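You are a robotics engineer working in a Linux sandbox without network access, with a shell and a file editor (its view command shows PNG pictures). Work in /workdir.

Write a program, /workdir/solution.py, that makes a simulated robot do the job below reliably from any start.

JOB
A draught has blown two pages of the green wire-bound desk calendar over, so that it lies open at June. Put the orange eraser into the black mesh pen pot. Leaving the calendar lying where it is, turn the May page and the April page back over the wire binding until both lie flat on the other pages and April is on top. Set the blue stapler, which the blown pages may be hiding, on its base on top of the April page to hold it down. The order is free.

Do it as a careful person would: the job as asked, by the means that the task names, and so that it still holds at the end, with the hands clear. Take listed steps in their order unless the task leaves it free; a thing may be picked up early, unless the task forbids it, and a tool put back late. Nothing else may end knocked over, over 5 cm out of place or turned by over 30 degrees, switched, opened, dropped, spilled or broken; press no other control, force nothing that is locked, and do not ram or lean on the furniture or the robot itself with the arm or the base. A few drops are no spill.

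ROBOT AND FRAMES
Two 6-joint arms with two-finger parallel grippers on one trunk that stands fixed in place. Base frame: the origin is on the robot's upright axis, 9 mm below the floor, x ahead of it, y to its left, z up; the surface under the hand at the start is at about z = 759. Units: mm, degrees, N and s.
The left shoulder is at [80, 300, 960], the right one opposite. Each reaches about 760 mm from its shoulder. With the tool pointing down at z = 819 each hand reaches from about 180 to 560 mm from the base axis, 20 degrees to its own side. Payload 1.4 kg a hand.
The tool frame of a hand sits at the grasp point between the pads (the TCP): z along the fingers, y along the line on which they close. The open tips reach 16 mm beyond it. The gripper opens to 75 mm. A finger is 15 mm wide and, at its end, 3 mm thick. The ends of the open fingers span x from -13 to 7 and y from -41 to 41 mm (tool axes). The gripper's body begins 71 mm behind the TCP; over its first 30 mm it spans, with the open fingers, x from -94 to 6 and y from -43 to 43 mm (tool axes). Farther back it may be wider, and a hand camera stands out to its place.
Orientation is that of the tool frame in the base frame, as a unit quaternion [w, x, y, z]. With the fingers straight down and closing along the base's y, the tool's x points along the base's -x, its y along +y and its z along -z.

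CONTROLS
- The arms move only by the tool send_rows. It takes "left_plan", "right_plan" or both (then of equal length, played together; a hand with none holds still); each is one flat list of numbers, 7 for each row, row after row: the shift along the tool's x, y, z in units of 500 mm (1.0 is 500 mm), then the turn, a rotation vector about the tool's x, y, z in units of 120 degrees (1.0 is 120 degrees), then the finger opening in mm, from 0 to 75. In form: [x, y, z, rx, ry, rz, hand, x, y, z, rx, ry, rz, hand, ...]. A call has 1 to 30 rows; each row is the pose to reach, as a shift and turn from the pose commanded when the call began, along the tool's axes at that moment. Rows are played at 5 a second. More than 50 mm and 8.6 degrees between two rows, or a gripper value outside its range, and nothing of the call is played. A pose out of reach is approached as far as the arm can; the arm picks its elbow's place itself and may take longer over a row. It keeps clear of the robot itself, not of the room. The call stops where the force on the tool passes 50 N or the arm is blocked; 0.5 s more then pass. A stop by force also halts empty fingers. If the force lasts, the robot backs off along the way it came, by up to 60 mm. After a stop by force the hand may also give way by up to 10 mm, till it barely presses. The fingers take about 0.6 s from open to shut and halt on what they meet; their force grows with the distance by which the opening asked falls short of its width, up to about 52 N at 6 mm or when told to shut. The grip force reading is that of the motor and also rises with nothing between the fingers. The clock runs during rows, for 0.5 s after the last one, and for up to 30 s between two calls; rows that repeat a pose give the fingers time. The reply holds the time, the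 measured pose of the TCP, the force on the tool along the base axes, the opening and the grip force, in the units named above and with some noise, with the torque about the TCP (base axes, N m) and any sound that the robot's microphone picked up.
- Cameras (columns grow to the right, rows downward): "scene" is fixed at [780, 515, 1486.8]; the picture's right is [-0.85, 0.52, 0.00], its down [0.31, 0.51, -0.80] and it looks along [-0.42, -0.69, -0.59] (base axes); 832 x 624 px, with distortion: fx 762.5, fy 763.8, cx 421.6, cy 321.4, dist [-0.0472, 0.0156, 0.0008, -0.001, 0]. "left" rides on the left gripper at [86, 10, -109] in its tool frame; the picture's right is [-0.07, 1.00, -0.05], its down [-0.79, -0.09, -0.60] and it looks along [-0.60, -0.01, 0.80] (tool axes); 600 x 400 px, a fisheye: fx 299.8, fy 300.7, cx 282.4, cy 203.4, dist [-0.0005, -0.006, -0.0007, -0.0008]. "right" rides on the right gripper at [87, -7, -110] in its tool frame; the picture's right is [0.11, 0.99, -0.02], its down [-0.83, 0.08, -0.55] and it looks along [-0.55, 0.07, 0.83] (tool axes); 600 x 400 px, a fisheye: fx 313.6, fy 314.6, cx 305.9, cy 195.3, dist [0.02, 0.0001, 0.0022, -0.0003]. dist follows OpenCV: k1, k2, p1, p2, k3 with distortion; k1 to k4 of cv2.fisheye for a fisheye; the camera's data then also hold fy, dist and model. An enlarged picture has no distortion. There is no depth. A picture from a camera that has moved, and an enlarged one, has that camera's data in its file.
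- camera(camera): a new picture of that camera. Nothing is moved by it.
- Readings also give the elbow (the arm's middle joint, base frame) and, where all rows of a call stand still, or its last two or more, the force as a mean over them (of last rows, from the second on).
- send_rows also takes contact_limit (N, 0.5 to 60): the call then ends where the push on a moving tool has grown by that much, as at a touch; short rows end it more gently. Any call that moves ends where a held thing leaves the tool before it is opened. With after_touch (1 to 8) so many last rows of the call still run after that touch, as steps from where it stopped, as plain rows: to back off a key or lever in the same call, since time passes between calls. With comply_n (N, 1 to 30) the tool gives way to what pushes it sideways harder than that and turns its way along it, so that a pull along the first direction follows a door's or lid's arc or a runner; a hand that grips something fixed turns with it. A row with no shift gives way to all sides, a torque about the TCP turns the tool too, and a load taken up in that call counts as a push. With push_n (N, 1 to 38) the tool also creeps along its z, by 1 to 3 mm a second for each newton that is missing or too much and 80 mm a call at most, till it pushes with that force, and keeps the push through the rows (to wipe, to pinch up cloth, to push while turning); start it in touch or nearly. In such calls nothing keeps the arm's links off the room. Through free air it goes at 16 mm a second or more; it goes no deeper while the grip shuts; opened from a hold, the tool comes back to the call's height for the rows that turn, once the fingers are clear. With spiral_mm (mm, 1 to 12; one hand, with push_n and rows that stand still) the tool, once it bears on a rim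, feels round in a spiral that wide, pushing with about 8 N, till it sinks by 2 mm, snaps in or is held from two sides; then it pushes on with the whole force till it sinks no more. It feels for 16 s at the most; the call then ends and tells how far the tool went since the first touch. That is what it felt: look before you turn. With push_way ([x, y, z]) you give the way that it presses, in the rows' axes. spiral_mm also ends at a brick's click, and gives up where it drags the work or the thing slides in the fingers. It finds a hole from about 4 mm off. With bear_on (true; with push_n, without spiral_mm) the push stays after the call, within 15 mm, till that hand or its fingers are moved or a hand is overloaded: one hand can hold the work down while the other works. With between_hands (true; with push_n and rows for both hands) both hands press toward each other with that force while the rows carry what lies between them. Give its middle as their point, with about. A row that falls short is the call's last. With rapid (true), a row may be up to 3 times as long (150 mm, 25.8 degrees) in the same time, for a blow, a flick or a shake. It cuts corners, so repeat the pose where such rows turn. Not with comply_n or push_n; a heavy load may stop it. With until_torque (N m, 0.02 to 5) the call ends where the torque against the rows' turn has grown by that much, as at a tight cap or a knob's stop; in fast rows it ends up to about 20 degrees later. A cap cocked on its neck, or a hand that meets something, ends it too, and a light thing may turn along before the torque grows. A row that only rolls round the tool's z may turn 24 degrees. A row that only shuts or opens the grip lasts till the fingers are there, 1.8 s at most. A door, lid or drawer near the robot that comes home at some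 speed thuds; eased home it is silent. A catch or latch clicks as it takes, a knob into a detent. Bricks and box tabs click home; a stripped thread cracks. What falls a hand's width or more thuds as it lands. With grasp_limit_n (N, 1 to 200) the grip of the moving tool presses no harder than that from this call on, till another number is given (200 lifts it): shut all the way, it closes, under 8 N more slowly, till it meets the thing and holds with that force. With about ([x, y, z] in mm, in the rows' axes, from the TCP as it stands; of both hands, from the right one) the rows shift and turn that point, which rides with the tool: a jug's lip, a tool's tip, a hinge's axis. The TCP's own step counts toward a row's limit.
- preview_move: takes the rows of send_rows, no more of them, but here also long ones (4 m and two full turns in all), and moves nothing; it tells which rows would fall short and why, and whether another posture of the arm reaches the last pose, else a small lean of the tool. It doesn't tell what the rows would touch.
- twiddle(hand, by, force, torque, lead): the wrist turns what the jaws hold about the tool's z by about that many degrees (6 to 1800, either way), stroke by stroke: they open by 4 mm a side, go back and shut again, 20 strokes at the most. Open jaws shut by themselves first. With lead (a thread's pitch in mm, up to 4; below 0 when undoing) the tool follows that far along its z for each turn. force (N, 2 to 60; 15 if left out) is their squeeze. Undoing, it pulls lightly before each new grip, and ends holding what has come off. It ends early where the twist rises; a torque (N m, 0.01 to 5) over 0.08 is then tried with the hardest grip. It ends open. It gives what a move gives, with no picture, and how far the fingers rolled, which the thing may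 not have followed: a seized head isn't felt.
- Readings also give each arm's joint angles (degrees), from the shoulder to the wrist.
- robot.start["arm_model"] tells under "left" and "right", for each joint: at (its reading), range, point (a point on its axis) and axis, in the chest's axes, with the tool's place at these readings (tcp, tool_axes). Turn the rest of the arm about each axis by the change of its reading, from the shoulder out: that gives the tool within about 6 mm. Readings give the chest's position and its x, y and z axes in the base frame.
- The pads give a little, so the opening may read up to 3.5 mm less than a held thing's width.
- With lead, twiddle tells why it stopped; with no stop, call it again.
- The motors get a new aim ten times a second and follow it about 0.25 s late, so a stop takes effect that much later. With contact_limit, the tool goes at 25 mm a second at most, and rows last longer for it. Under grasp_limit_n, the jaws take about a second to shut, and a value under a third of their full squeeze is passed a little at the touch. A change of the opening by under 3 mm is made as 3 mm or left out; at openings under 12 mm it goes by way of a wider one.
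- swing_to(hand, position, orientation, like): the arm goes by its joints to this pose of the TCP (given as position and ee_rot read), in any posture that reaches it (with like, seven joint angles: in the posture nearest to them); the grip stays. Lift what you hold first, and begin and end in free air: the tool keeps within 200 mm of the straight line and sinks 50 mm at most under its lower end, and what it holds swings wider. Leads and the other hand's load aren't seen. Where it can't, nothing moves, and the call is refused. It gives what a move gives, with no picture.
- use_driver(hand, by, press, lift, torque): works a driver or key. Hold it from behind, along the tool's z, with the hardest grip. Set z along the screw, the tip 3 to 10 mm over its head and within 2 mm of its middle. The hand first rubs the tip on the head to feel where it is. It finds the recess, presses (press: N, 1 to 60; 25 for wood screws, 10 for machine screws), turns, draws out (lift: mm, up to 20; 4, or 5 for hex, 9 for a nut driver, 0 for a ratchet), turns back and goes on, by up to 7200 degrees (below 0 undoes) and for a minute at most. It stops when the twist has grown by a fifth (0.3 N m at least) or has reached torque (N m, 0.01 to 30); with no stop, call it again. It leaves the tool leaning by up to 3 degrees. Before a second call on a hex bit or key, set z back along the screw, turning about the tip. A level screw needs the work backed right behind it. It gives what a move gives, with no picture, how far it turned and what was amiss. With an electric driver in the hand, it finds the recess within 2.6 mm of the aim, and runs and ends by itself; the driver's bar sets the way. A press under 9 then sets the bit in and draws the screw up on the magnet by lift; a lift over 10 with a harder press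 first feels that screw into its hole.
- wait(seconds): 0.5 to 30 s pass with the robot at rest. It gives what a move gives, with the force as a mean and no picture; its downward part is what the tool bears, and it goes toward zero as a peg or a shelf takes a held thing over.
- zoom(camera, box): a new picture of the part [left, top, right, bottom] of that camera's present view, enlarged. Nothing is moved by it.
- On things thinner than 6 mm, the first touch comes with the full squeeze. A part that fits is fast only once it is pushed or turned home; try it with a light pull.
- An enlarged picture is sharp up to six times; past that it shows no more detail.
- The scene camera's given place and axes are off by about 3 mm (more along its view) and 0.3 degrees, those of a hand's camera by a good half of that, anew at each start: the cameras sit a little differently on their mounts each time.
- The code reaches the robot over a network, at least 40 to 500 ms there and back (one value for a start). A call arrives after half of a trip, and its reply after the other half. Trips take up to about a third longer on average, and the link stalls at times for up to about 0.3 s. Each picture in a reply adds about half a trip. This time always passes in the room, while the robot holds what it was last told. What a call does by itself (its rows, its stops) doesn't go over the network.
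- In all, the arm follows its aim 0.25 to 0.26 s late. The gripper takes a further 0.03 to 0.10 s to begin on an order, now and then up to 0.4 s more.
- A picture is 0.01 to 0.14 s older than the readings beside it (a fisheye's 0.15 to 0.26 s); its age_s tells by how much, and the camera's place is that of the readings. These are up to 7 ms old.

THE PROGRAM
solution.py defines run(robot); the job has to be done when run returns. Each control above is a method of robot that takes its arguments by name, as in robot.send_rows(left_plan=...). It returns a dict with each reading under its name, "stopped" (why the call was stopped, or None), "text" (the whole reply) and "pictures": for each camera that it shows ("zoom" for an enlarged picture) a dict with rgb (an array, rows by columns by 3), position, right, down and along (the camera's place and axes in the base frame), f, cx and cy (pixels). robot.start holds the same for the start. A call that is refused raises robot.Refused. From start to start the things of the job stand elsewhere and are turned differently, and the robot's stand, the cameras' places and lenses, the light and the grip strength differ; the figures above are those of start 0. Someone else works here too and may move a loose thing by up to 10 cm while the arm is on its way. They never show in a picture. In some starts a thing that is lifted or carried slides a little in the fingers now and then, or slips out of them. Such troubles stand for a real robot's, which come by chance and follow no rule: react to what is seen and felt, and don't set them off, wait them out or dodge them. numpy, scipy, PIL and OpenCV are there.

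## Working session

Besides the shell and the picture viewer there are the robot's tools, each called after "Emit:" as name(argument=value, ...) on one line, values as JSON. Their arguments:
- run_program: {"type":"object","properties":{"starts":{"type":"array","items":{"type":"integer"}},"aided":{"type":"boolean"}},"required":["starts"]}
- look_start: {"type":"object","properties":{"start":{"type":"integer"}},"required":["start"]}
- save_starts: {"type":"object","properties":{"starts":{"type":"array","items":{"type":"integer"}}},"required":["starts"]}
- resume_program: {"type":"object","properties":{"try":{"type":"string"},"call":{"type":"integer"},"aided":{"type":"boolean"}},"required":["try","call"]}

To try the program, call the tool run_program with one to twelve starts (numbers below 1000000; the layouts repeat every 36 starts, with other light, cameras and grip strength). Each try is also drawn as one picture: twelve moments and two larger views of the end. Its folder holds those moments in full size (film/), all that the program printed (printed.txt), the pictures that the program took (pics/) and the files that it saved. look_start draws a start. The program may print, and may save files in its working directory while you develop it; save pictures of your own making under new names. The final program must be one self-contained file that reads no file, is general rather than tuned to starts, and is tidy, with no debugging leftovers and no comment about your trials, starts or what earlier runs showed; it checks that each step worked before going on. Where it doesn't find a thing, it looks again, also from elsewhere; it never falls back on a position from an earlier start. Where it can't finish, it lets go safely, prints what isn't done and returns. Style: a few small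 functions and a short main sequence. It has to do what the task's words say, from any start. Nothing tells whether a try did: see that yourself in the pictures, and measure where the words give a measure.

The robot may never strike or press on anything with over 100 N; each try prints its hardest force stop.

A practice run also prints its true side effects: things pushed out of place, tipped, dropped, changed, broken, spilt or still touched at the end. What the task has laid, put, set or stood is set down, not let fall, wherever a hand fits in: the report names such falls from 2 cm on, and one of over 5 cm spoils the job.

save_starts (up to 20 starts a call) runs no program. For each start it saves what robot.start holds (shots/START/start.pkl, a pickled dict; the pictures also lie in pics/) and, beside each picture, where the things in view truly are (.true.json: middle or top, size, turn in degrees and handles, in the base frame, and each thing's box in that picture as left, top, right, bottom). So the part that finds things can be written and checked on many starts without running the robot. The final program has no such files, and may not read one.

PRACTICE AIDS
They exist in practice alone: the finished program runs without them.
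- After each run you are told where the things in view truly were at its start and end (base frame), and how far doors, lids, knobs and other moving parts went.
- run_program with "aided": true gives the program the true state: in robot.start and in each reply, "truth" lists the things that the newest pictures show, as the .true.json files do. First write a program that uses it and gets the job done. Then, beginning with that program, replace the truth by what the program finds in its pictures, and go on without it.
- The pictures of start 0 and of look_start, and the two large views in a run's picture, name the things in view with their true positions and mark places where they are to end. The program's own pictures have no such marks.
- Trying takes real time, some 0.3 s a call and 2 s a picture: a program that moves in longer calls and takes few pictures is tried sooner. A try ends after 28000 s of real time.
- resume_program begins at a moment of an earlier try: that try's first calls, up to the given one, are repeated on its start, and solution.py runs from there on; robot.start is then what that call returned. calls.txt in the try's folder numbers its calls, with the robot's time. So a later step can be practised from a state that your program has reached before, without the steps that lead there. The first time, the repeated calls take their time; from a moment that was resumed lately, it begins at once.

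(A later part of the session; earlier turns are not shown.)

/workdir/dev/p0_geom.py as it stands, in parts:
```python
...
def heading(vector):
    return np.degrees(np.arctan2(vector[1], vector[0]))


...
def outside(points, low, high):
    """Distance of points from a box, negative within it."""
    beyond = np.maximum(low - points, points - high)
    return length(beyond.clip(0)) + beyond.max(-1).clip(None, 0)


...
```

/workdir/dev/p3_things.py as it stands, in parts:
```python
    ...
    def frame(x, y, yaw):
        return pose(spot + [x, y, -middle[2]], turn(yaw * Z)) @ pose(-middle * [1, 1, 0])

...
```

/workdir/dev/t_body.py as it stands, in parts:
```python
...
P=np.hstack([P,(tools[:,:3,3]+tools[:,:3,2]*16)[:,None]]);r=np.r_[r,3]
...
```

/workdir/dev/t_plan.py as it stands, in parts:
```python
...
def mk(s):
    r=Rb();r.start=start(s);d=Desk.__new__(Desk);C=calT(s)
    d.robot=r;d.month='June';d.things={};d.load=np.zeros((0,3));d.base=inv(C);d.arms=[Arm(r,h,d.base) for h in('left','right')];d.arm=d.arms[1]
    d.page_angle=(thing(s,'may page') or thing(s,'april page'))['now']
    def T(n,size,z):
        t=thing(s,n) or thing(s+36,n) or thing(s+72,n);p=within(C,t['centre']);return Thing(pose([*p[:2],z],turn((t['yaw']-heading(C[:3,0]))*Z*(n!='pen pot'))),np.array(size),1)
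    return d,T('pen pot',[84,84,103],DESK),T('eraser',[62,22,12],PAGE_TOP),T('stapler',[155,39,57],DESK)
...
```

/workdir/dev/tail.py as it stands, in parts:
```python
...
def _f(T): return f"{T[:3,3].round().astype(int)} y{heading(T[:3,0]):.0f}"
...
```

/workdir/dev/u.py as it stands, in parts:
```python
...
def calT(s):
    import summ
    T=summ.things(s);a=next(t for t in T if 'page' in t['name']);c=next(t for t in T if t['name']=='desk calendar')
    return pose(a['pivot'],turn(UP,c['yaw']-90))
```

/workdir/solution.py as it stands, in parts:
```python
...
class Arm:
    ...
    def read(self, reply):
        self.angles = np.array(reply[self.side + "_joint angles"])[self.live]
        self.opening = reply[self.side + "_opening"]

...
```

```bash
cd /workdir/dev; cat p6_steps.py tail.py ed.py lg.sh t_plan.py t_body.py
```

```text
# ---------------------------------------------------------------- plans: (cost, tool poses) to choose from

def corners_of(thing):
    return apply(thing.frame, box([-0.5, 0.5], [-0.5, 0.5], [0, 1]) * thing.size)


def eraser_plans(eraser):
    """Take it off its middle, so that its longer end can dip into the pot."""
    for flip, skew, lean in product((0, 180), range(-30, 31, 10), (0, 10, 20, 30, 35, 40, 45, 48)):
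        frame = eraser.frame @ pose(rotation=turn(flip * Z))
        grasp = frame @ hand_pose([-8 if lean > 25 else 10, 0, 0.5 + lean / 9], skew, lean)
        away = 40 * Z - 45 * grasp[:3, 2]
        yield abs(skew) / 8 + abs(lean - 42) / 5, [shifted(grasp, share * away) for share in (1, 0.6, 0.3, 0)]


def pot_plans(pot, load):
    """Dip fingertips and load into the pot, the deeper the slimmer they are, with room before the load's nose."""
    bundle = np.vstack([load, [[-8, 0, TIP], [-27, 0, -6], [7, 0, TIP], [7, 0, -12]]])
    for yaw, lean in product(range(-60, 61, 15), range(0, 56, 5)):
        low, high = np.sort(apply(hand_pose(0, 0, lean), bundle), 0)[[0, -1]]
        spare = pot.size[0] - 6 - (high - low)[0]
        x = pot.size[0] / 2 - 3 - max(spare / 2, 13) - high[0]
        frame = pot.frame @ pose(pot.size[2] * Z, turn(yaw * Z))
        yield (40 - spare + (lean + abs(yaw)) / 10,
               [frame @ hand_pose([x, 0, z], 0, lean) for z in (65, 8 - low[2], -np.clip(spare - 6, 3, 20))])


def page_plans(arm, angle):
    """Slip the shut fingers under a corner of the blown pages and lift them past the upright."""
    arc = [(angle + 7, 165), (angle + 7, 122), *[(step, 112) for step in np.linspace(angle, 70, 7)]]
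    for yaw, lean, roll, y in product((0, 15, 30, 45), (50, 58, 66), (65, 90), (90, 75)):
        tips = [apply(page_frame(step), [radius, arm.sign * y, 0]).clip([-999, -999, DESK + 4]) for step, radius in arc]
        poses = [hand_pose(tip, -arm.sign * yaw, lean, arm.sign * roll) for tip in tips]
        yield (abs(yaw - 30) + abs(lean - 60) + 90 - y) / 4, [shifted(poses[0], [-15, 0, 50]), *poses]


def stapler_plans(stapler):
    """Take it astride its middle and set it down well within the April page."""
    for flip, lean, yaw, x, y in product((0, 180), (0, 10, 20, 28, 35, 42), range(60, 121, 10), (0, 72), (-20, 0, 20)):
        frame = stapler.frame @ pose(rotation=turn(flip * Z))
        hold = hand_pose(0.66 * stapler.size[2] * Z, 0, lean) @ pose(TIP * Z)
        rotation = turn((yaw if frame[1, 0] > 0 else yaw + 180) * Z)
        x = max(x, 50, 14 + abs(rotation[0]) @ stapler.size / 2)
        grasp, place = frame @ hold, pose([x, y, PAGE_TOP], rotation) @ hold
        yield ((abs(yaw - 90) + abs(x - 72) + abs(y) + abs(lean - 20)) / 10,
               [grasp @ pose(-115 * Z), grasp, shifted(place, 35 * Z), place, place @ pose(-70 * Z)])


# ---------------------------------------------------------------- the steps

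def ablest_arm(desk, *jobs):
    """The arm best placed for jobs (plans, target); the first job counts most."""
    return min(desk.arms, key=lambda arm: 10 * (arm is not desk.arm) + sum(
        min(desk.rate(arm, *job)[0], UNFIT / (1 + index)) for index, job in enumerate(jobs)))


def pick(desk, name, grasp, force):
    arm, thing = desk.arm, desk.things[name]
    arm.grip(0, force)
    desk.picked_at = grasp
    if abs(arm.opening + 2 - thing.size[1]) > 7:
        raise Stuck(f"the fingers missed the {name}")
    desk.load = within(arm.tool, corners_of(desk.things.pop(name)))


def release(desk, way_out, margin):
    """Open the fingers by a margin and draw them back."""
    desk.arm.grip(min(75, desk.arm.opening + margin))
    desk.load, desk.picked_at = np.zeros((0, 3)), None
    desk.arm.line(way_out)


def check_hold(desk, name):
    if desk.arm.opening < 6:
        raise Stuck(f"the {name} slipped from the fingers")


def measure_pages(desk):
    desk.page_angle = raised_page_angle([desk.last_view, desk.look_at(np.array([-60, 90 * desk.arm.sign, 40]))])


def eraser_in_pot(desk):
    pot = desk.things["pot"]
    inside = grid(range(-30, 31, 2), range(-30, 31, 2), 18)
    inside = apply(pot.frame, inside[length(inside[..., :2]) < 31])
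    return desk.last_view.sample(np.float32(orange(desk.last_view)), inside).mean() > 0.03


def pot_stands_at(view, pot):
    places = box(range(-10, 11, 2), range(-10, 11, 2), [-0.04, -0.02, 0, 0.02, 0.04])
    score = pot_scores(view, places + [*pot.frame[:2, 3], pot.size[0] / POT_SIZE[0]]).max()
    return score if score > 0.2 else False


def stow_eraser(desk):
    desk.use(desk.arms[1])
    measure_pages(desk)
    pot = desk.seek("pot", -1.5 * HALF_WIDTH * Y)
    if eraser_in_pot(desk):
        return
    eraser = desk.seek("eraser", PAGE_LENGTH / 2 * X)
    desk.use(ablest_arm(desk, (list(eraser_plans(eraser)), "eraser"), (list(pot_plans(pot, desk.load)), "pot")))
    arm = desk.arm
    arm.grip(56)
    hover, _, near, grasp = desk.approach("eraser", eraser_plans)
    arm.line(near)
    arm.line(grasp, step=8)
    arm.settle(grasp)
    eraser = desk.things["eraser"]
    pick(desk, "eraser", grasp, 25)
    swivel = (heading(grasp[:3, 1]) - heading(eraser.frame[:3, 1]) + 90) % 180 - 90
    pads = pose(apply(grasp, 12 * Z))
    desk.load = apply(inv(grasp) @ pads @ pose(rotation=turn(swivel * Z)) @ inv(pads), corners_of(eraser))
    arm.line(hover)
    check_hold(desk, "eraser")
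    above, brink, dip = desk.approach("pot", lambda pot: pot_plans(pot, desk.load))
    arm.line(brink)
    arm.settle(brink)
    check_hold(desk, "eraser")
    if not pot_stands_at(arm.view(), desk.things["pot"]):
        raise Stuck("the pot has been moved")
    arm.line(dip, step=8)
    release(desk, above, 11)
    desk.seek("pot", middle_of(desk.things["pot"]))
    if not eraser_in_pot(desk):
        raise Stuck("the eraser is not in the pot")


def shows_april(view):
    (calendar, april), (_, june) = find_calendar(view, "April"), find_calendar(view, "June")
    return april > max(0.5, june + 0.06) and length(calendar[:2, 2]) < 0.1


def turn_pages(desk):
    desk.use(min(desk.arms, key=lambda arm: 40 * (arm is not desk.arm)
                 + desk.rate(arm, page_plans(arm, desk.page_angle), "pages")[0]))
    arm = desk.arm
    measure_pages(desk)
    arm.grip(0)
    hover, before, under, *arc = desk.choose(page_plans(arm, desk.page_angle), "pages")
    desk.swing(hover)
    arm.line(before)
    arm.settle(before, 3)
    arm.line(under, *arc, step=11)
    arm.line(arc[-1] @ pose(-30 * Z))
    arm.grip(75)
    desk.month = "April"
    if not any(shows_april(desk.look_at(spot)) for spot in (70 * X, 30 * X)):
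        desk.month = "June"
        raise Stuck("April does not lie flat on top")
    desk.page_angle = 0


def between_fingers(view, stapler):
    expected = coloured_outline(view, stapler.frame, STAPLER_SHAPE.coloured * stapler.size / STAPLER_SHAPE.size)
    return any(cv2.intersectConvexConvex(expected, blob)[0] > 0.5 * max(map(cv2.contourArea, (expected, blob)))
               for depth in (0.3, 0.55) for blob in blobs(view, deep_blue(view, depth)))


def on_page(thing):
    return outside(corners_of(thing)[:, :2], [4, -HALF_WIDTH], [PAGE_LENGTH, HALF_WIDTH]).max() < 3


def set_stapler(desk):
    stapler = desk.seek("stapler", np.array([-0.7 * PAGE_LENGTH, 0, 30]))
    if on_page(stapler):
        return
    desk.use(ablest_arm(desk, (list(stapler_plans(stapler)), "stapler")))
    arm = desk.arm
    arm.grip(75)
    _, grasp, above, place, way_out = desk.approach("stapler", stapler_plans)
    arm.line(grasp)
    arm.settle(grasp, 3)
    if not between_fingers(arm.view(), desk.things["stapler"]):
        raise Stuck("the stapler has been moved")
    pick(desk, "stapler", grasp, 200)
    lifted = shifted(grasp, (place[2, 3] + 24 - grasp[2, 3]) * Z)
    arm.line(lifted, step=10)
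    arm.settle(lifted, 4)
    arm.line(shifted(place, 22 * Z), shifted(place, 5 * Z), step=12)
    arm.settle(shifted(place, 5 * Z), 3)
    check_hold(desk, "stapler")
    arm.trim = -4 * Z
    arm.line(place, step=4)
    release(desk, way_out, 40)
    if not on_page(desk.seek("stapler", place[:3, 3])):
        raise Stuck("the stapler does not stand on the April page")


def let_go(desk):
    """Put back what is still held, and lift the hand clear."""
    arm = desk.arm
    if desk.picked_at is not None and arm.opening > 6:
        if length(arm.tool[:3, 3] - desk.picked_at[:3, 3]) > 15:
            arm.line(shifted(arm.tool, 50 * Z))
            desk.swing(shifted(desk.picked_at, 50 * Z))
            arm.line(desk.picked_at, step=8)
        release(desk, shifted(arm.tool, 10 * Z), 25)
    desk.load, desk.picked_at = np.zeros((0, 3)), None
    arm.play(arm.through([arm.aim - 10 * np.eye(6)[1]]))


def attempt(desk, step, tries=4):
    """Run a step until it succeeds; returns what went wrong if it never does."""
    for _ in range(tries):
        try:
            return step(desk)
        except (Stuck, desk.robot.Refused) as error:
            trouble = error
        with suppress(Stuck, desk.robot.Refused):
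            let_go(desk)
    return trouble


def run(robot):
    desk = Desk(robot)
    steps = [(stow_eraser, "eraser into the pen pot"), (turn_pages, "pages turned back to April"),
             (set_stapler, "stapler set on the April page")]
    while steps:
        trouble = attempt(desk, steps[0][0])
        if trouble:
            print(f"Not done: {'; '.join(goal for _, goal in steps)} ({trouble}).")
            break
        steps.pop(0)
    if attempt(desk, Desk.park):
        print("Not done: the hand is not drawn back.")


# ---- development logging
import time as _t
np.set_printoptions(precision=1, suppress=True, linewidth=250)
def log(*a):
    with open('log.txt','a') as f: print(*a,file=f)
def _f(T): return f"{T[:3,3].round().astype(int)} y{heading(T[:3,0]):.0f}"
def _h(T):
    z=T[:3,2];return f"{apply(T,16*Z).round().astype(int)} yaw{heading(T[:3,1])-90:.0f} lean{np.degrees(np.arccos(-z[2])):.0f}"
def _wrap(owner,name,after):
    f=owner[name] if isinstance(owner,dict) else getattr(owner,name)
    def g(*a,**k):
        try: r=f(*a,**k)
        except Stuck as e:
            if not getattr(e,'told',0): log('!! STUCK in',name,e);print('stuck:',e);e.told=1
            raise
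        m=after(r,*a,**k)
        if m: log(name,m)
        return r
    owner.__setitem__(name,g) if isinstance(owner,dict) else setattr(owner,name,g)
G=globals();_N=[0]
for _n in ('eraser','pot','stapler'):
    _wrap(G,'find_'+_n,lambda r,v:('hand ' if v.fisheye else 'scene ')+(f"{_f(r.frame)} {r.size.round()} {r.score:.2f}" if r else 'None'));FINDERS[_n]=G['find_'+_n]
_wrap(G,'find_calendar',lambda r,v,m:f"{m} {apply(r[0],85*X)-85*X} {gap(np.eye(4),r[0])[1]} {r[1]:.2f}")
for _n in ('raised_page_angle','eraser_in_pot','shows_april','between_fingers','pot_stands_at','on_page'):_wrap(G,_n,lambda r,*a:str(r))
for _n in ('stow_eraser','turn_pages','set_stapler','let_go'):_wrap(G,_n,lambda r,*a:'====== done')
_wrap(Arm,'view',lambda r,a:f"#{_N[0]} {a.side} {_h(a.tool)} q{a.angles.round().astype(int)}")
_wrap(Arm,'settle',lambda r,a,g,t=0:f"{_h(g)} err {a.tool[:3,3]-g[:3,3]} trim {a.trim}")
_wrap(Arm,'grip',lambda r,a,*k:f"{k} -> {a.opening} at {_h(a.tool)}")
_wrap(Desk,'rate',lambda r,d,a,p,t=None:t and f"{a.side} {t} {r[0]:.0f} {_h(r[1][1])} .. {_h(r[1][-1])}")
_run=run
class _R:
    def __init__(s,r): s.r=r;s.start=r.start;s.Refused=r.Refused
    def __getattr__(s,n):
        def f(**k):
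            _N[0]+=1
            try: r=getattr(s.r,n)(**k)
            except s.Refused as e: log('REFUSED',e);print('refused',e);raise
            for l in r['text'].split('\n'):
                if n=='send_rows' and not l.startswith(('t:','left_','right_','chest')) and 'joints allow' not in l: log('   >',_N[0],l)
            return r
        return f
def run(robot):
    t=_t.process_time();_run(_R(robot));log('cpu',round(_t.process_time()-t),'calls',_N[0])
def ed(f,*pairs):
    s=open(f).read()
    for a,b in zip(pairs[::2],pairs[1::2]):
        if isinstance(a,tuple):
            i=s.index(a[0]);j=s.index(a[1],i);s=s[:i]+b+s[j:]
        else:
            assert a in s,a
            s=s.replace(a,b)
    open(f,'w').write(s)
sed 's/  */ /g; s/\[ /[[/g; s/\[\[/[/g; s/\. / /g; s/\.\]/]/g; s/fit_calendar/ cal/; s/find_//' /workdir/runs/$1*/log.txt | grep -v "${2:-zzzz}"
from lib import *
exec(open('tail.py').read().split('def _wrap')[0])
class Rb: pass
def mk(s):
    r=Rb();r.start=start(s);d=Desk.__new__(Desk);C=calT(s)
    d.robot=r;d.month='June';d.things={};d.load=np.zeros((0,3));d.base=inv(C);d.arms=[Arm(r,h,d.base) for h in('left','right')];d.arm=d.arms[1]
    d.page_angle=(thing(s,'may page') or thing(s,'april page'))['now']
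    def T(n,size,z):
        t=thing(s,n) or thing(s+36,n) or thing(s+72,n);p=within(C,t['centre']);return Thing(pose([*p[:2],z],turn((t['yaw']-heading(C[:3,0]))*Z*(n!='pen pot'))),np.array(size),1)
    return d,T('pen pot',[84,84,103],DESK),T('eraser',[62,22,12],PAGE_TOP),T('stapler',[155,39,57],DESK)
if __name__=='__main__':
  for s in range(int(sys.argv[1]),36,2):
    d,pot,er,st=mk(s);d.things={'pot':pot,'eraser':er};L,R=d.arms;R.jaws=L.jaws=56
    sh=lambda r,i:f"{r[0]:.0f} {_h(r[1][i]).split('] ')[1]}" if r[0]<1000 else 'X'
    e=d.rate(R,eraser_plans(er),'eraser');el=d.rate(L,eraser_plans(er),'eraser');del d.things['eraser'];R.jaws=22
    p=d.rate(R,pot_plans(pot,within(hand_pose([-8,0,5],0,43),box([-31,31],[-11,11],[0,12]))),'pot');R.jaws=L.jaws=0
    g=d.rate(R,page_plans(R,d.page_angle),'pages');gl=d.rate(L,page_plans(L,d.page_angle),'pages');R.jaws=L.jaws=75;d.page_angle=0;d.things['stapler']=st
    a=d.rate(R,stapler_plans(st),'stapler');b=d.rate(L,stapler_plans(st),'stapler')
    print(s,'er',sh(e,1),'L',sh(el,1),'| pot',sh(p,1),'| pg',sh(g,1),'L',round(gl[0]),'| st',sh(a,3),'L',sh(b,3))
from lib import *
import re,collections
D=eval(open('../runs/016_start23/prev.txt').read())
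class R: start=start(23)
a=Arm(R,'right',np.eye(4));q=np.array([k for k,t in D]);bad=np.array(['meet' in t for k,t in D]);print(bad.mean())
tools,joints,_=a.chain(q);b=hand_balls(0);P=np.hstack([tools[:,None,:3,3]+b[:,:3]@tools[:,:3,:3].swapaxes(1,2),joints[:,4:],np.linspace(joints[:,2],joints[:,3],4,axis=1)]);r=np.r_[b[:,3],[42]*6]
from scipy.optimize import differential_evolution
P=np.hstack([P,(tools[:,:3,3]+tools[:,:3,2]*16)[:,None]]);r=np.r_[r,3]
left=bad.copy()
def dist(x): return outside(P,[-300,-x[1],0],[x[0],x[1],x[2]])-r
for it in range(3):
    def c(x):
        h=1/(1+np.exp(dist(x).min(1).clip(-99,99)/2));return -h[left].sum()+1.5*h[~bad].sum()
    x=differential_evolution(c,[(-50,300),(0,500),(700,1300)],seed=1,maxiter=40).x;h=dist(x).min(1)<0
    print(x,(h&left).sum(),(h&~bad).sum(),collections.Counter(dist(x).argmin(1)[h&left].tolist()));left&=~h
np.set_printoptions(precision=0)
for i in np.where(left)[0]:print(q[i],P[i,-1],P[i,11],P[i,12],re.findall(r'by ([\d.]+) mm',D[i][1]))
T=calT(15)@hand_pose([-166,-90,116],30,58,-65);k=a.postures(T)[0];print(k,apply(T,[[0,0,16],[93,0,-118]]),a.chain(k)[1])
```

```bash
cd /workdir/dev; cat lib.py; ls ../runs; ls ../shots | head -130 | tr '\n' ' '; ls ../shots/15 ../shots/15/pics; export OMP_NUM_THREADS=1 OPENBLAS_NUM_THREADS=1; python3 - <<'E'
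from lib import *
for s in range(36):
    C=calT(s); print(s, C[:3,3].round(), round(heading(C[:3,0])), end=' | ')
    if s%3==2: print()
E
```

```text
import glob,pickle,json,sys,time
exec(''.join(open(f).read() for f in sorted(glob.glob('/workdir/dev/p[0-9]_*.py'))))
import u,summ
from u import load,calT,mount,mont
np.set_printoptions(precision=2,suppress=True,linewidth=200)
def start(s): return pickle.load(open(f'/workdir/shots/{s}/start.pkl','rb'))
def thing(s,n): return next((t for t in summ.things(s) if t['name']==n),None)
def untone(t):
    L,g,b=np.moveaxis(t,-1,0);G=L+2*g/3;m=L-g/3
    return np.uint8(np.clip(170*np.exp(np.stack([m+b/2,G,m-b/2],-1))-6,0,255))
003_start14
004_start14
005_start3
006_start3
007_start3
008_start3
013_start2
013_start3
014_start2
015_start123
015_start150
015_start167
015_start170
015_start188
015_start192
016_start23
0 1 10 100 101 102 103 104 105 106 107 108 109 11 110 111 112 113 114 115 116 117 118 119 12 13 14 15 16 17 18 19 2 20 21 22 23 24 25 26 27 28 29 3 30 31 32 33 34 35 36 37 38 39 4 40 41 42 43 44 45 46 47 48 49 5 50 51 52 53 54 55 56 57 58 59 6 60 61 62 63 64 65 66 67 68 69 7 70 71 72 73 74 75 76 77 78 79 8 80 81 82 83 84 85 86 87 88 89 9 90 91 92 93 94 95 96 97 98 99 ../shots/15:
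pics
start.pkl

../shots/15/pics:
000_left.json
000_left.png
000_left.true.json
000_right.json
000_right.png
000_right.true.json
000_scene.json
000_scene.png
000_scene.true.json
0 [485. -42. 765.] -5 | 1 [511. -86. 760.] -5 | 2 [557. 125. 760.] 3 | 
3 [411.  38. 758.] -3 | 4 [562. 112. 766.] 4 | 5 [492.  12. 762.] -4 | 
6 [538. 127. 748.] -1 | 7 [464. -11. 759.] 1 | 8 [547.  48. 749.] -7 | 
9 [564. -37. 746.] -6 | 10 [406.  54. 746.] -6 | 11 [522.   3. 764.] 4 | 
12 [398.  24. 763.] -1 | 13 [493. 104. 754.] -5 | 14 [433.  13. 760.] -5 | 
15 [392.  83. 760.] 4 | 16 [446.  96. 757.] 7 | 17 [443.  93. 750.] 0 | 
18 [487. 133. 753.] 4 | 19 [460.  93. 749.] 5 | 20 [406.  29. 752.] -1 | 
21 [421. -31. 759.] -2 | 22 [499.  33. 751.] 0 | 23 [578. -68. 754.] -4 | 
24 [421.  59. 759.] -5 | 25 [447.  14. 753.] 3 | 26 [492. -86. 751.] -6 | 
27 [408.  58. 757.] 7 | 28 [540.  -1. 756.] -7 | 29 [548. -42. 763.] -4 | 
30 [494.  71. 748.] 3 | 31 [435.  56. 757.] 6 | 32 [541.  63. 747.] 3 | 
33 [441.  15. 759.] 2 | 34 [552.  95. 762.] 6 | 35 [474. -28. 765.] -6 | 
```

View /workdir/shots/15/pics/000_scene.png

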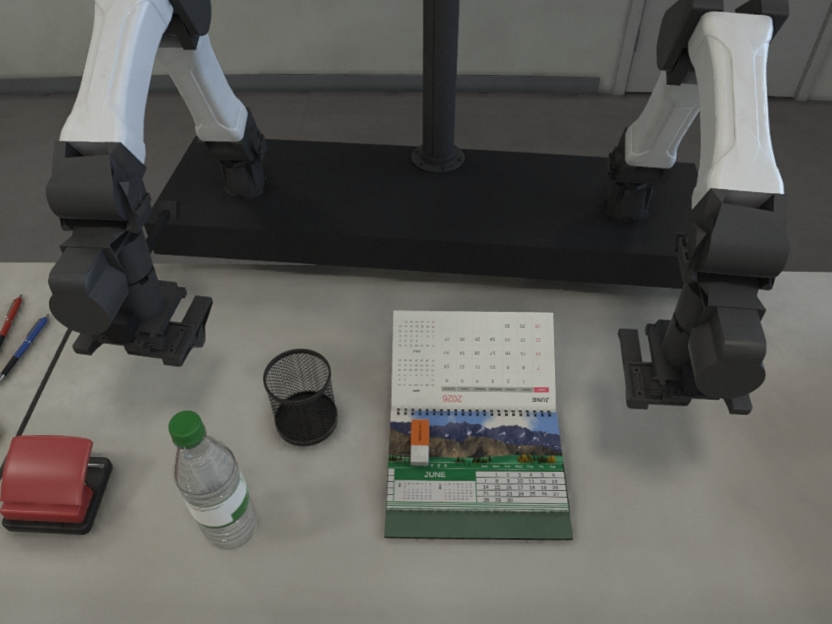

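```bash
cd /workdir/dev; export OMP_NUM_THREADS=1 OPENBLAS_NUM_THREADS=1; cat ../solution.py | tail -40; python3 - <<'E'
D=eval(open('../runs/016_start23/prev.txt').read())
import collections,re
c=collections.Counter(re.sub(r'[\d.]+','N',t) for k,t in D)
for t,n in c.most_common(8): print(n,t[:500])
E
```

```text
        for place in self.spots_for(name, spot):
            found = FINDERS[name](self.look_at(place))
            if found and length((middle_of(found) - place)[:2]) > 60:
                found = FINDERS[name](self.look_at(middle_of(found)))
            if found:
                self.things[name] = found
                return found
        raise Stuck(f"the {name} is not to be seen")

    def approach(self, name, plans_for):
        """Hover before a thing, following it if it has been moved, and return the plan that fits it."""
        for _ in range(4):
            thing = self.things[name]
            self.swing(self.choose(plans_for(thing), name)[0])
            view = self.look()
            seen = FINDERS[name](view)
            shift = seen and seen.frame[:3, 3] - thing.frame[:3, 3]
            if seen and length(shift) < 25:
                sight = middle_of(seen) - view.place[:3, 3]
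                level = sight * [1, 1, 0] / length(sight)  # a low view judges distance poorly
                self.things[name] = seen._replace(frame=shifted(seen.frame, -level * (level @ shift)))
                plan = self.choose(plans_for(self.things[name]), name)
                self.swing(plan[0])
                return plan
            self.seek(name, middle_of(seen or thing))
        raise Stuck(f"the {name} is not where it was seen")


import pickle
def run(robot):
    rng=np.random.default_rng(0);out=[]
    a=Arm(robot,'right',np.eye(4))
    P=np.array([hand_pose(rng.uniform([130,-250,790],[320,120,1050]),rng.uniform(-20,100),rng.uniform(0,68),rng.choice([0,-65,-90])) for i in range(3000)])
    q,m=a.postures(P);ok=(m<1)&((q-a.limits[:,0]).min(1)>4)&((a.limits[:,1]-q).min(1)>4)
    for T,k in list(zip(P[ok],q[ok]))[:350]:
        s,r=gap(np.eye(4),inv(a.chain(a.aim)[0])@a.chain(np.linspace(a.aim,k,5)[1:])[0])
        try:t=robot.preview_move(right_plan=np.c_[s/500,r/120,[0]*4].ravel().tolist())['text']
        except robot.Refused as e:t='REF '+str(e)
        out.append((k,t))
    pickle.dump(out,open('prev.pkl','wb'));open('prev.txt','w').write(repr([(k.tolist(),t) for k,t in out]))
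276 every row is in reach
32 right hand would fall short: row N (row N: the arm would meet the robot's body; short by N mm and N degrees; no clear posture reaches the last pose from here)
16 right hand would fall short: row N, N (row N: the arm would meet the robot's body; short by N mm and N degrees; no clear posture reaches the last pose from here)
9 right hand would fall short: row N (row N: the arm would meet the robot's body; short by N mm and N degrees; no clear posture reaches the last pose from here; it does with the tool turned by [-N, N, N] degrees about the base axes)
7 right hand would fall short: row N (row N: the arm would meet the robot's body; short by N mm and N degrees; no clear posture reaches the last pose from here; it does with the tool turned by [-N, N, -N] degrees about the base axes)
6 right hand would fall short: row N (row N: the arm would meet the robot's body; short by N mm and N degrees; no clear posture reaches the last pose from here; it does with the tool turned by [N, N, N] degrees about the base axes)
2 right hand would fall short: row N (row N: the arm would meet the robot's body; short by N mm and N degrees; no clear posture reaches the last pose from here; it does with the tool turned by [-N, -N, -N] degrees about the base axes)
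1 right hand would fall short: row N (row N: joint N at its end (N is at the shoulder); short by N mm and N degrees; another posture of the arm reaches the last pose)
```

```bash
cd /workdir/dev; export OMP_NUM_THREADS=1 OPENBLAS_NUM_THREADS=1; cat > t_body2.py <<'E'
exec(open('t_body.py').read().split('left=bad')[0])
np.set_printoptions(precision=0)
bad=np.array(['row 4' in t.split('(')[1] and 'meet' in t if '(' in t else False for k,t in D])|bad
S=[([-200,-420,0],[175,420,875]),([-30,-30,0],[30,30,1600]),([35,-345,0],[125,-255,990])]
d=np.array([(outside(P,*s)-r).min(1) for s in S]).T
for i in np.argsort(d.min(1)):
    if bad[i] and d[i].min()>-3 or not bad[i] and d[i].min()<3: print(bad[i],d[i],q[i],P[i,-1],P[i,11],P[i,12],re.findall(r'row (\d.*?) \(',D[i][1]),re.findall(r'by ([\d.]+) mm',D[i][1]))
E
python3 t_body2.py
```

```text
0.20857142857142857
False [ 98. -37. 191.] [ 80.   5.  97.  73. 116.  78.] [157.  -2. 976.] [  13.   -2. 1053.] [ 121.   37. 1162.] [] []
False [ 54. -37. 149.] [ 95. -13. 132.  38. 135.  59.] [138. -18. 933.] [ -7. -91. 949.] [  35.  -32. 1100.] [] []
False [124. -35. 155.] [ 94.  -1. 103.  67. 119. -22.] [ 142.  -22. 1002.] [ 117. -134. 1117.] [  37.   20. 1166.] [] []
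False [107. -29. 157.] [ 94.  16.  92.  77. 137.  31.] [156.  -4. 985.] [  31.  -88. 1048.] [  33.   75. 1120.] [] []
False [-27. 113.  51.] [ 62.  15. 163. -32. 133. -44.] [ 300. -166.  798.] [ 196. -262.  880.] [170. -97. 931.] [] []
False [-25.  87.  82.] [ 69.  28. 155. -65. 117. -51.] [298.   6. 814.] [ 244. -146.  836.] [158. -44. 943.] [] []
False [-25. 120.  28.] [ 60.  17. 162. -27. 144. -33.] [ 304. -203.  809.] [ 173. -271.  878.] [177. -98. 921.] [] []
False [ 68. -24. 173.] [ 92.  -3. 123.  11. 141.  33.] [172.  86. 993.] [ 39.  -3. 963.] [  48.   29. 1138.] [] []
False [ 54. -22. 125.] [ 92.  -2. 128.  27. 127. -40.] [183.  11. 932.] [ 154. -118. 1027.] [  50.   14. 1079.] [] []
False [-16.  41. 182.] [ 74.  28. 107.  21. 115.  43.] [229. 105. 821.] [ 91.  39. 879.] [ 178.  111. 1012.] [] []
False [-15.  56. 148.] [ 77.  10. 117.  35.  95.  14.] [142.  28. 863.] [ 80. -87. 959.] [ 143.   50. 1062.] [] []
False [ 35. -15. 183.] [ 91.  42.  80.  67. 147.  10.] [205.  68. 909.] [ 84. -15. 980.] [  54.  164. 1000.] [] []
False [109. -15. 110.] [ 99. -21. 131.  39. 126. -45.] [150. -31. 987.] [ 146. -164. 1081.] [  20.  -57. 1134.] [] []
False [ 66. -15. 188.] [ 90.  13. 101.  43. 151.  63.] [198.  89. 985.] [ 40.  53. 961.] [  57.   93. 1121.] [] []
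False [169. -14. 177.] [ 90.  -6. 121.  10. 123. -70.] [ 191.  102. 1046.] [ 193.  -48. 1109.] [  58.   24. 1165.] [] []
False [ 48. -13. 176.] [ 90.   5. 119.  21. 102. -73.] [139. 107. 926.] [ 197.   -0. 1034.] [  59.   55. 1095.] [] []
False [-12. 103. 113.] [ 57.  -1. 142.   7. 115.  34.] [277. -65. 838.] [ 126. -107.  883.] [ 218.  -58. 1028.] [] []
False [-10.  68.  99.] [ 73.  19. 129.  23. 139.  13.] [268. -74. 829.] [ 128. -136.  885.] [160.  24. 966.] [] []
False [ 14. -10. 168.] [ 67.   3. 117.  58.  95.  72.] [145. -41. 892.] [  40.  -30. 1017.] [ 187.   -7. 1079.] [] []
False [ -8. 214.  37.] [-15. -16. 157.  42.  44. -94.] [ 221. -240.  828.] [ 187. -397.  855.] [ 237. -348.  984.] [] []
False [  9. 206.  -8.] [ 20. -23. 158.  22.  98.  19.] [ 246. -245.  819.] [ 106. -243.  904.] [ 246. -232. 1019.] [] []
False [  8. 172.  -7.] [  30.  -45.  157.   54.   74. -111.] [ 197. -209.  862.] [ 262. -311.  973.] [ 181. -231. 1049.] [] []
False [-7. 98. 69.] [ 66.   6. 122.  49.  89. -20.] [171. -73. 862.] [ 164. -175.  990.] [ 189.   -6. 1050.] [] []
False [171.  -6. 100.] [ 90. -22. 123.  40. 136. -23.] [ 203.  -41. 1046.] [ 132. -182. 1086.] [  59.  -51. 1185.] [] []
False [ 26. 117.  -6.] [109. -67. 166.  52. 133. -39.] [ 168. -167.  904.] [ 164. -307.  989.] [  28. -207. 1039.] [] []
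False [ 24.  -4. 178.] [ 87.   7. 117.  63. 148.  98.] [207. -40. 928.] [ 46. -18. 919.] [  78.   17. 1056.] [] []
False [ -3.  86. 145.] [ 51.  14. 128.  29. 108.  64.] [265. -76. 798.] [135. -43. 892.] [268. -40. 990.] [] []
False [ -3.  32. 183.] [ 81.  31.  86.  57.  94. -59.] [169.  93. 875.] [ 230.   21. 1008.] [ 127.  143. 1060.] [] []
False [ 31. 152.  -1.] [ 40. -55. 160.  16.  70. -11.] [ 214. -100.  943.] [ 140. -244.  926.] [ 166. -211. 1103.] [] []
True [ -1.  49. 135.] [ 77.   7. 128.  32. 101. -49.] [192. -30. 843.] [ 214. -129.  971.] [ 133.   13. 1026.] ['4'] ['27.0']
True [-1. 15. 70.] [ 84.  13. 132.  30. 138.  -7.] [222. -74. 857.] [ 120. -165.  946.] [ 91.  12. 982.] ['4'] ['15.0']
True [ -1. 141. 108.] [  51.   11.  141.    4.   70. -102.] [264. -12. 799.] [ 353. -111.  893.] [251. -64. 980.] ['4'] ['11.0']
False [ -1.  59. 125.] [ 75.  13. 112.  47.  96. -24.] [177. -14. 867.] [ 172. -118.  992.] [ 155.   51. 1055.] [] []
False [  0. 100. 174.] [  65.   30.  110.   17.   85. -102.] [280. 107. 799.] [360.  36. 923.] [237.  80. 982.] [] []
False [  1.  59. 186.] [ 74.  16. 109.  24.  88.  -4.] [169. 108. 879.] [141. -38. 946.] [ 168.   86. 1078.] [] []
True [ 1.  7. 82.] [ 86.  27. 121.  56. 154.  26.] [231. -96. 882.] [  88. -153.  934.] [ 83.  26. 937.] ['4'] ['11.0']
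False [  1.  47. 182.] [ 76.  28. 100.  50. 127.  86.] [226.  52. 846.] [ 74.  81. 896.] [ 161.  105. 1020.] [] []
True [ 24. 148.   2.] [ 51. -29. 139.  57.  92.  10.] [ 159. -176.  902.] [  68. -257. 1012.] [ 184. -145. 1099.] ['4'] ['13.0']
False [  2. 169.  24.] [ 21. -20. 145.  53.  92.  33.] [ 181. -232.  859.] [  84. -211.  989.] [ 252. -224. 1045.] [] []
False [ 61. 122.   2.] [ 79. -57. 154.  57. 122. -43.] [ 203. -211.  932.] [ 161. -332. 1033.] [  82. -185. 1087.] [] []
False [ 34. 223.   3.] [ 19. -49. 158.  18.  83.  -5.] [ 292. -201.  924.] [ 148. -276.  929.] [ 207. -249. 1100.] [] []
True [ 4. 70. 83.] [ 72.   3. 156. -25. 124. -63.] [284. -43. 865.] [ 233. -178.  941.] [139. -53. 997.] ['4'] ['4.0']
True [  5. 181.  46.] [  35.  -13.  155.   32.   84. -111.] [ 237. -202.  804.] [ 311. -274.  930.] [ 229. -182.  991.] ['4'] ['8.0']
True [ 7. 61. 22.] [ 74.  -8. 139.  46. 124.  20.] [ 196. -153.  871.] [  73. -213.  959.] [ 129.  -58. 1034.] ['4'] ['5.0']
True [ 9. 23. 54.] [ 83.   4. 140.  21. 135. -21.] [229. -79. 865.] [ 143. -184.  955.] [ 95. -15. 999.] ['4'] ['4.0']
```

```bash
cd /workdir/dev; sh lg.sh 015_start123 "cal \|calendar" | tail -32 | cut -c1-330; sh lg.sh 015_start167 "cal \|calendar" | tail -24 | cut -c1-250
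```

```text
rate right pages 13 [-151 -90 66] yaw49 lean58 . [38 -90 105] yaw49 lean58
 > 47 right hand out of reach, approached as far as the arm can: row 3 (row 3: the arm would meet the robot's body; short by 7.0 mm and 0.0 degrees)
!! STUCK in turn_pages the right arm stopped: out of reach
let_go ====== done
rate left pages 86 [-151 75 66] yaw-54 lean50 . [38 75 105] yaw-54 lean50
rate right pages 10 [-151 -90 66] yaw49 lean58 . [38 -90 105] yaw49 lean58
view #51 right [-94 -110 184] yaw31 lean15 q[46 17 88 64 91 9]
raised_page_angle 149.25
grip (0,) -> 0.0 at [-94 -110 184] yaw31 lean15
rate right pages 13 [-151 -90 66] yaw49 lean58 . [38 -90 105] yaw49 lean58
 > 54 right hand out of reach, approached as far as the arm can: row 3 (row 3: the arm would meet the robot's body; short by 9.0 mm and 0.0 degrees)
!! STUCK in turn_pages the right arm stopped: out of reach
let_go ====== done
rate left pages 86 [-151 75 66] yaw-54 lean50 . [38 75 105] yaw-54 lean50
rate right pages 10 [-151 -90 66] yaw49 lean58 . [38 -90 105] yaw49 lean58
view #58 right [-94 -112 183] yaw30 lean15 q[46 17 89 63 92 10]
raised_page_angle 148.75
grip (0,) -> 0.0 at [-94 -112 183] yaw30 lean15
rate right pages 13 [-150 -90 68] yaw49 lean58 . [38 -90 105] yaw49 lean58
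 > 61 right hand out of reach, approached as far as the arm can: row 3 (row 3: the arm would meet the robot's body; short by 10.0 mm and 0.0 degrees)
!! STUCK in turn_pages the right arm stopped: out of reach
let_go ====== done
rate left pages 86 [-150 75 68] yaw-54 lean50 . [38 75 105] yaw-54 lean50
rate right pages 10 [-150 -90 68] yaw49 lean58 . [38 -90 105] yaw49 lean58
view #65 right [-93 -112 184] yaw30 lean15 q[46 17 88 64 92 9]
raised_page_angle 148.75
grip (0,) -> 0.0 at [-93 -112 184] yaw30 lean15
rate right pages 13 [-150 -90 68] yaw49 lean58 . [38 -90 105] yaw49 lean58
 > 68 right hand out of reach, approached as far as the arm can: row 3 (row 3: the arm would meet the robot's body; short by 7.0 mm and 0.0 degrees)
!! STUCK in turn_pages the right arm stopped: out of reach
let_go ====== done
cpu 16 calls 71
stapler hand [-108 -5 -6] y100 [157 40 59] 0.94
on_page False
rate left stapler 4103 [-107 -11 18] yaw-80 lean20 . [66 -3 93] yaw-70 lean20
rate right stapler 23 [-110 5 21] yaw-260 lean42 . [53 -51 82] yaw60 lean42
grip (75,) -> 74.9 at [-124 -16 172] yaw44 lean15
rate right stapler 23 [-110 5 21] yaw-260 lean42 . [53 -51 82] yaw60 lean42
view #95 right [-94 -69 111] yaw-260 lean41 q[10 40 77 60 48 -83]
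stapler hand [-119 -7 -6] y102 [163 41 61] 0.91
rate right stapler 1037 [-121 3 22] yaw-258 lean42 . [55 -51 84] yaw60 lean42
!! STUCK in set_stapler the right arm has no room or no reach
let_go ====== done
view #99 right [-123 -28 178] yaw45 lean16 q[29 37 64 66 88 -10]
stapler hand [-108 -5 -6] y100 [158 40 59] 0.94
on_page False
rate left stapler 4102 [-107 -10 18] yaw-80 lean20 . [66 -3 93] yaw-70 lean20
rate right stapler 26 [-110 6 21] yaw-260 lean42 . [53 -51 83] yaw60 lean42
grip (75,) -> 74.9 at [-124 -18 171] yaw44 lean16
rate right stapler 26 [-110 6 21] yaw-260 lean42 . [53 -51 83] yaw60 lean42
view #103 right [-96 -69 111] yaw-260 lean41 q[11 40 77 60 48 -82]
stapler hand [-119 -7 -6] y102 [163 41 61] 0.91
rate right stapler 2039 [-121 3 22] yaw-258 lean42 . [55 -51 84] yaw60 lean42
!! STUCK in set_stapler the right arm has no room or no reach
let_go ====== done
cpu 38 calls 106
```

```bash
cd /workdir/dev; export OMP_NUM_THREADS=1 OPENBLAS_NUM_THREADS=1; sh lg.sh 015_start167 "cal \|calendar" | grep -n "" | sed -n '38,75p' | cut -c1-200; python3 - <<'E'
from t_plan import *
for s in range(36):
    d,pot,er,st=mk(s); print(s,_f(st.frame) if 0 else (st.frame[:2,3].round(),round(heading(st.frame[:3,0]))),end='; ')
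print(d.arms[1].limits)
E
```

```text
38:grip (0,) -> 0.0 at [-97 -100 182] yaw15 lean15
39:rate right pages 16 [-154 -90 59] yaw54 lean50 . [38 -90 105] yaw54 lean50
40:settle [-154 -90 59] yaw54 lean50 err [-0.3 -2.1 -1.2] trim [-0.4 -3.6 -4 ]
41:grip (75,) -> 74.9 at [19 -94 117] yaw55 lean50
42:view #55 right [5 -37 135] yaw30 lean31 q[20 48 56 48 87 -5]
43:shows_april True
44:turn_pages ====== done
45:stapler scene [-112 -4 -6] y103 [155 39 58] 0.95
46:view #59 right [-135 -32 164] yaw44 lean15 q[28 34 71 63 86 -11]
47:stapler hand [-110 -4 -6] y102 [156 39 58] 0.94
48:on_page False
49:rate left stapler 4099 [-109 -10 17] yaw-78 lean20 . [66 -3 93] yaw-70 lean20
50:rate right stapler 20 [-112 6 20] yaw-258 lean42 . [52 -51 82] yaw60 lean42
51:grip (75,) -> 74.9 at [-134 -31 165] yaw44 lean15
52:rate right stapler 20 [-112 6 20] yaw-258 lean42 . [52 -51 82] yaw60 lean42
53:view #63 right [-94 -69 112] yaw-258 lean41 q[10 40 77 62 48 -85]
54:stapler hand [-119 -9 -6] y103 [160 41 60] 0.94
55:rate right stapler 31 [-122 3 22] yaw-257 lean42 . [54 -51 83] yaw60 lean42
56:settle [-122 3 22] yaw-257 lean42 err [-1.1 -0.5 -1.3] trim [-3.8 -2 -7 ]
57:view #69 right [-123 3 20] yaw-257 lean42 q[22 50 84 36 50 -71]
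58:between_fingers True
59:grip (0, 200) -> 36.1 at [-125 2 18] yaw-257 lean42
60:settle [-122 3 55] yaw-257 lean42 err [-0.4 -0.1 -1.6] trim [7.2 4.3 17.2]
61:!! STUCK in set_stapler the right arm cannot reach
62:grip (61.1,) -> 61.2 at [-122 2 21] yaw-257 lean41
63:let_go ====== done
64:stapler scene [-111 5 -6] y102 [144 37 54] 0.88
65:view #83 right [-139 -23 161] yaw45 lean15 q[31 37 67 64 88 -9]
66:stapler hand [-107 -5 -6] y100 [158 40 59] 0.94
67:on_page False
68:rate left stapler 4105 [-106 -11 18] yaw-80 lean20 . [66 -3 93] yaw-70 lean20
69:rate right stapler 22 [-109 5 21] yaw-260 lean42 . [53 -51 82] yaw60 lean42
70:grip (75,) -> 74.9 at [-136 -12 158] yaw44 lean14
71:rate right stapler 22 [-109 5 21] yaw-260 lean42 . [53 -51 82] yaw60 lean42
72:view #87 right [-94 -69 110] yaw-260 lean41 q[10 40 78 60 48 -82]
73:stapler hand [-119 -8 -6] y101 [163 41 61] 0.91
74:rate right stapler 1035 [-121 3 22] yaw-259 lean42 . [55 -51 84] yaw60 lean42
75:!! STUCK in set_stapler the right arm has no room or no reach
0 (array([-90.,  -9.]), -99); 1 (array([-107.,    1.]), -100); 2 (array([-111.,    8.]), -94); 3 (array([-91.,  -5.]), -101); 4 (array([-88.,  -3.]), -74); 5 (array([-92.,  11.]), -92); 6 (array([-90., -10.]), -76); 7 (array([-108.,    9.]), -81); 8 (array([-88.,  -7.]), -81); 9 (array([-88.,  -3.]), -74); 10 (array([-99.,  -7.]), -93); 11 (array([-106.,    5.]), -78); 12 (array([-98.,   8.]), -92); 13 (array([-95., -12.]), -104); 14 (array([-94.,  12.]), -94); 15 (array([-101.,    8.]), -87); 16 (array([-110.,   12.]), -85); 17 (array([-97.,   8.]), -82); 18 (array([-92.,  10.]), -89); 19 (array([-102.,   -9.]), -108); 20 (array([-88.,   5.]), -78); 21 (array([-101.,   -9.]), -92); 22 (array([-108.,    1.]), -101); 23 (array([-112.,   -4.]), -78); 24 (array([-93.,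   6.]), -88); 25 (array([-110.,   -9.]), -78); 26 (array([-102.,   10.]), -93); 27 (array([-89.,  -1.]), -81); 28 (array([-99., -13.]), -94); 29 (array([-93.,  -7.]), -78); 30 (array([-102.,  -15.]), -81); 31 (array([-97., -10.]), -101); 32 (array([-114.,   -2.]), -88); 33 (array([-93.,  11.]), -71); 34 (array([-103.,  -14.]), -86); 35 (array([-90.,   4.]), -75); [[-148.  173.]
 [ -88.  118.]
 [   2.  175.]
 [ -88.   88.]
 [   2.  178.]
 [-118.  118.]]
```

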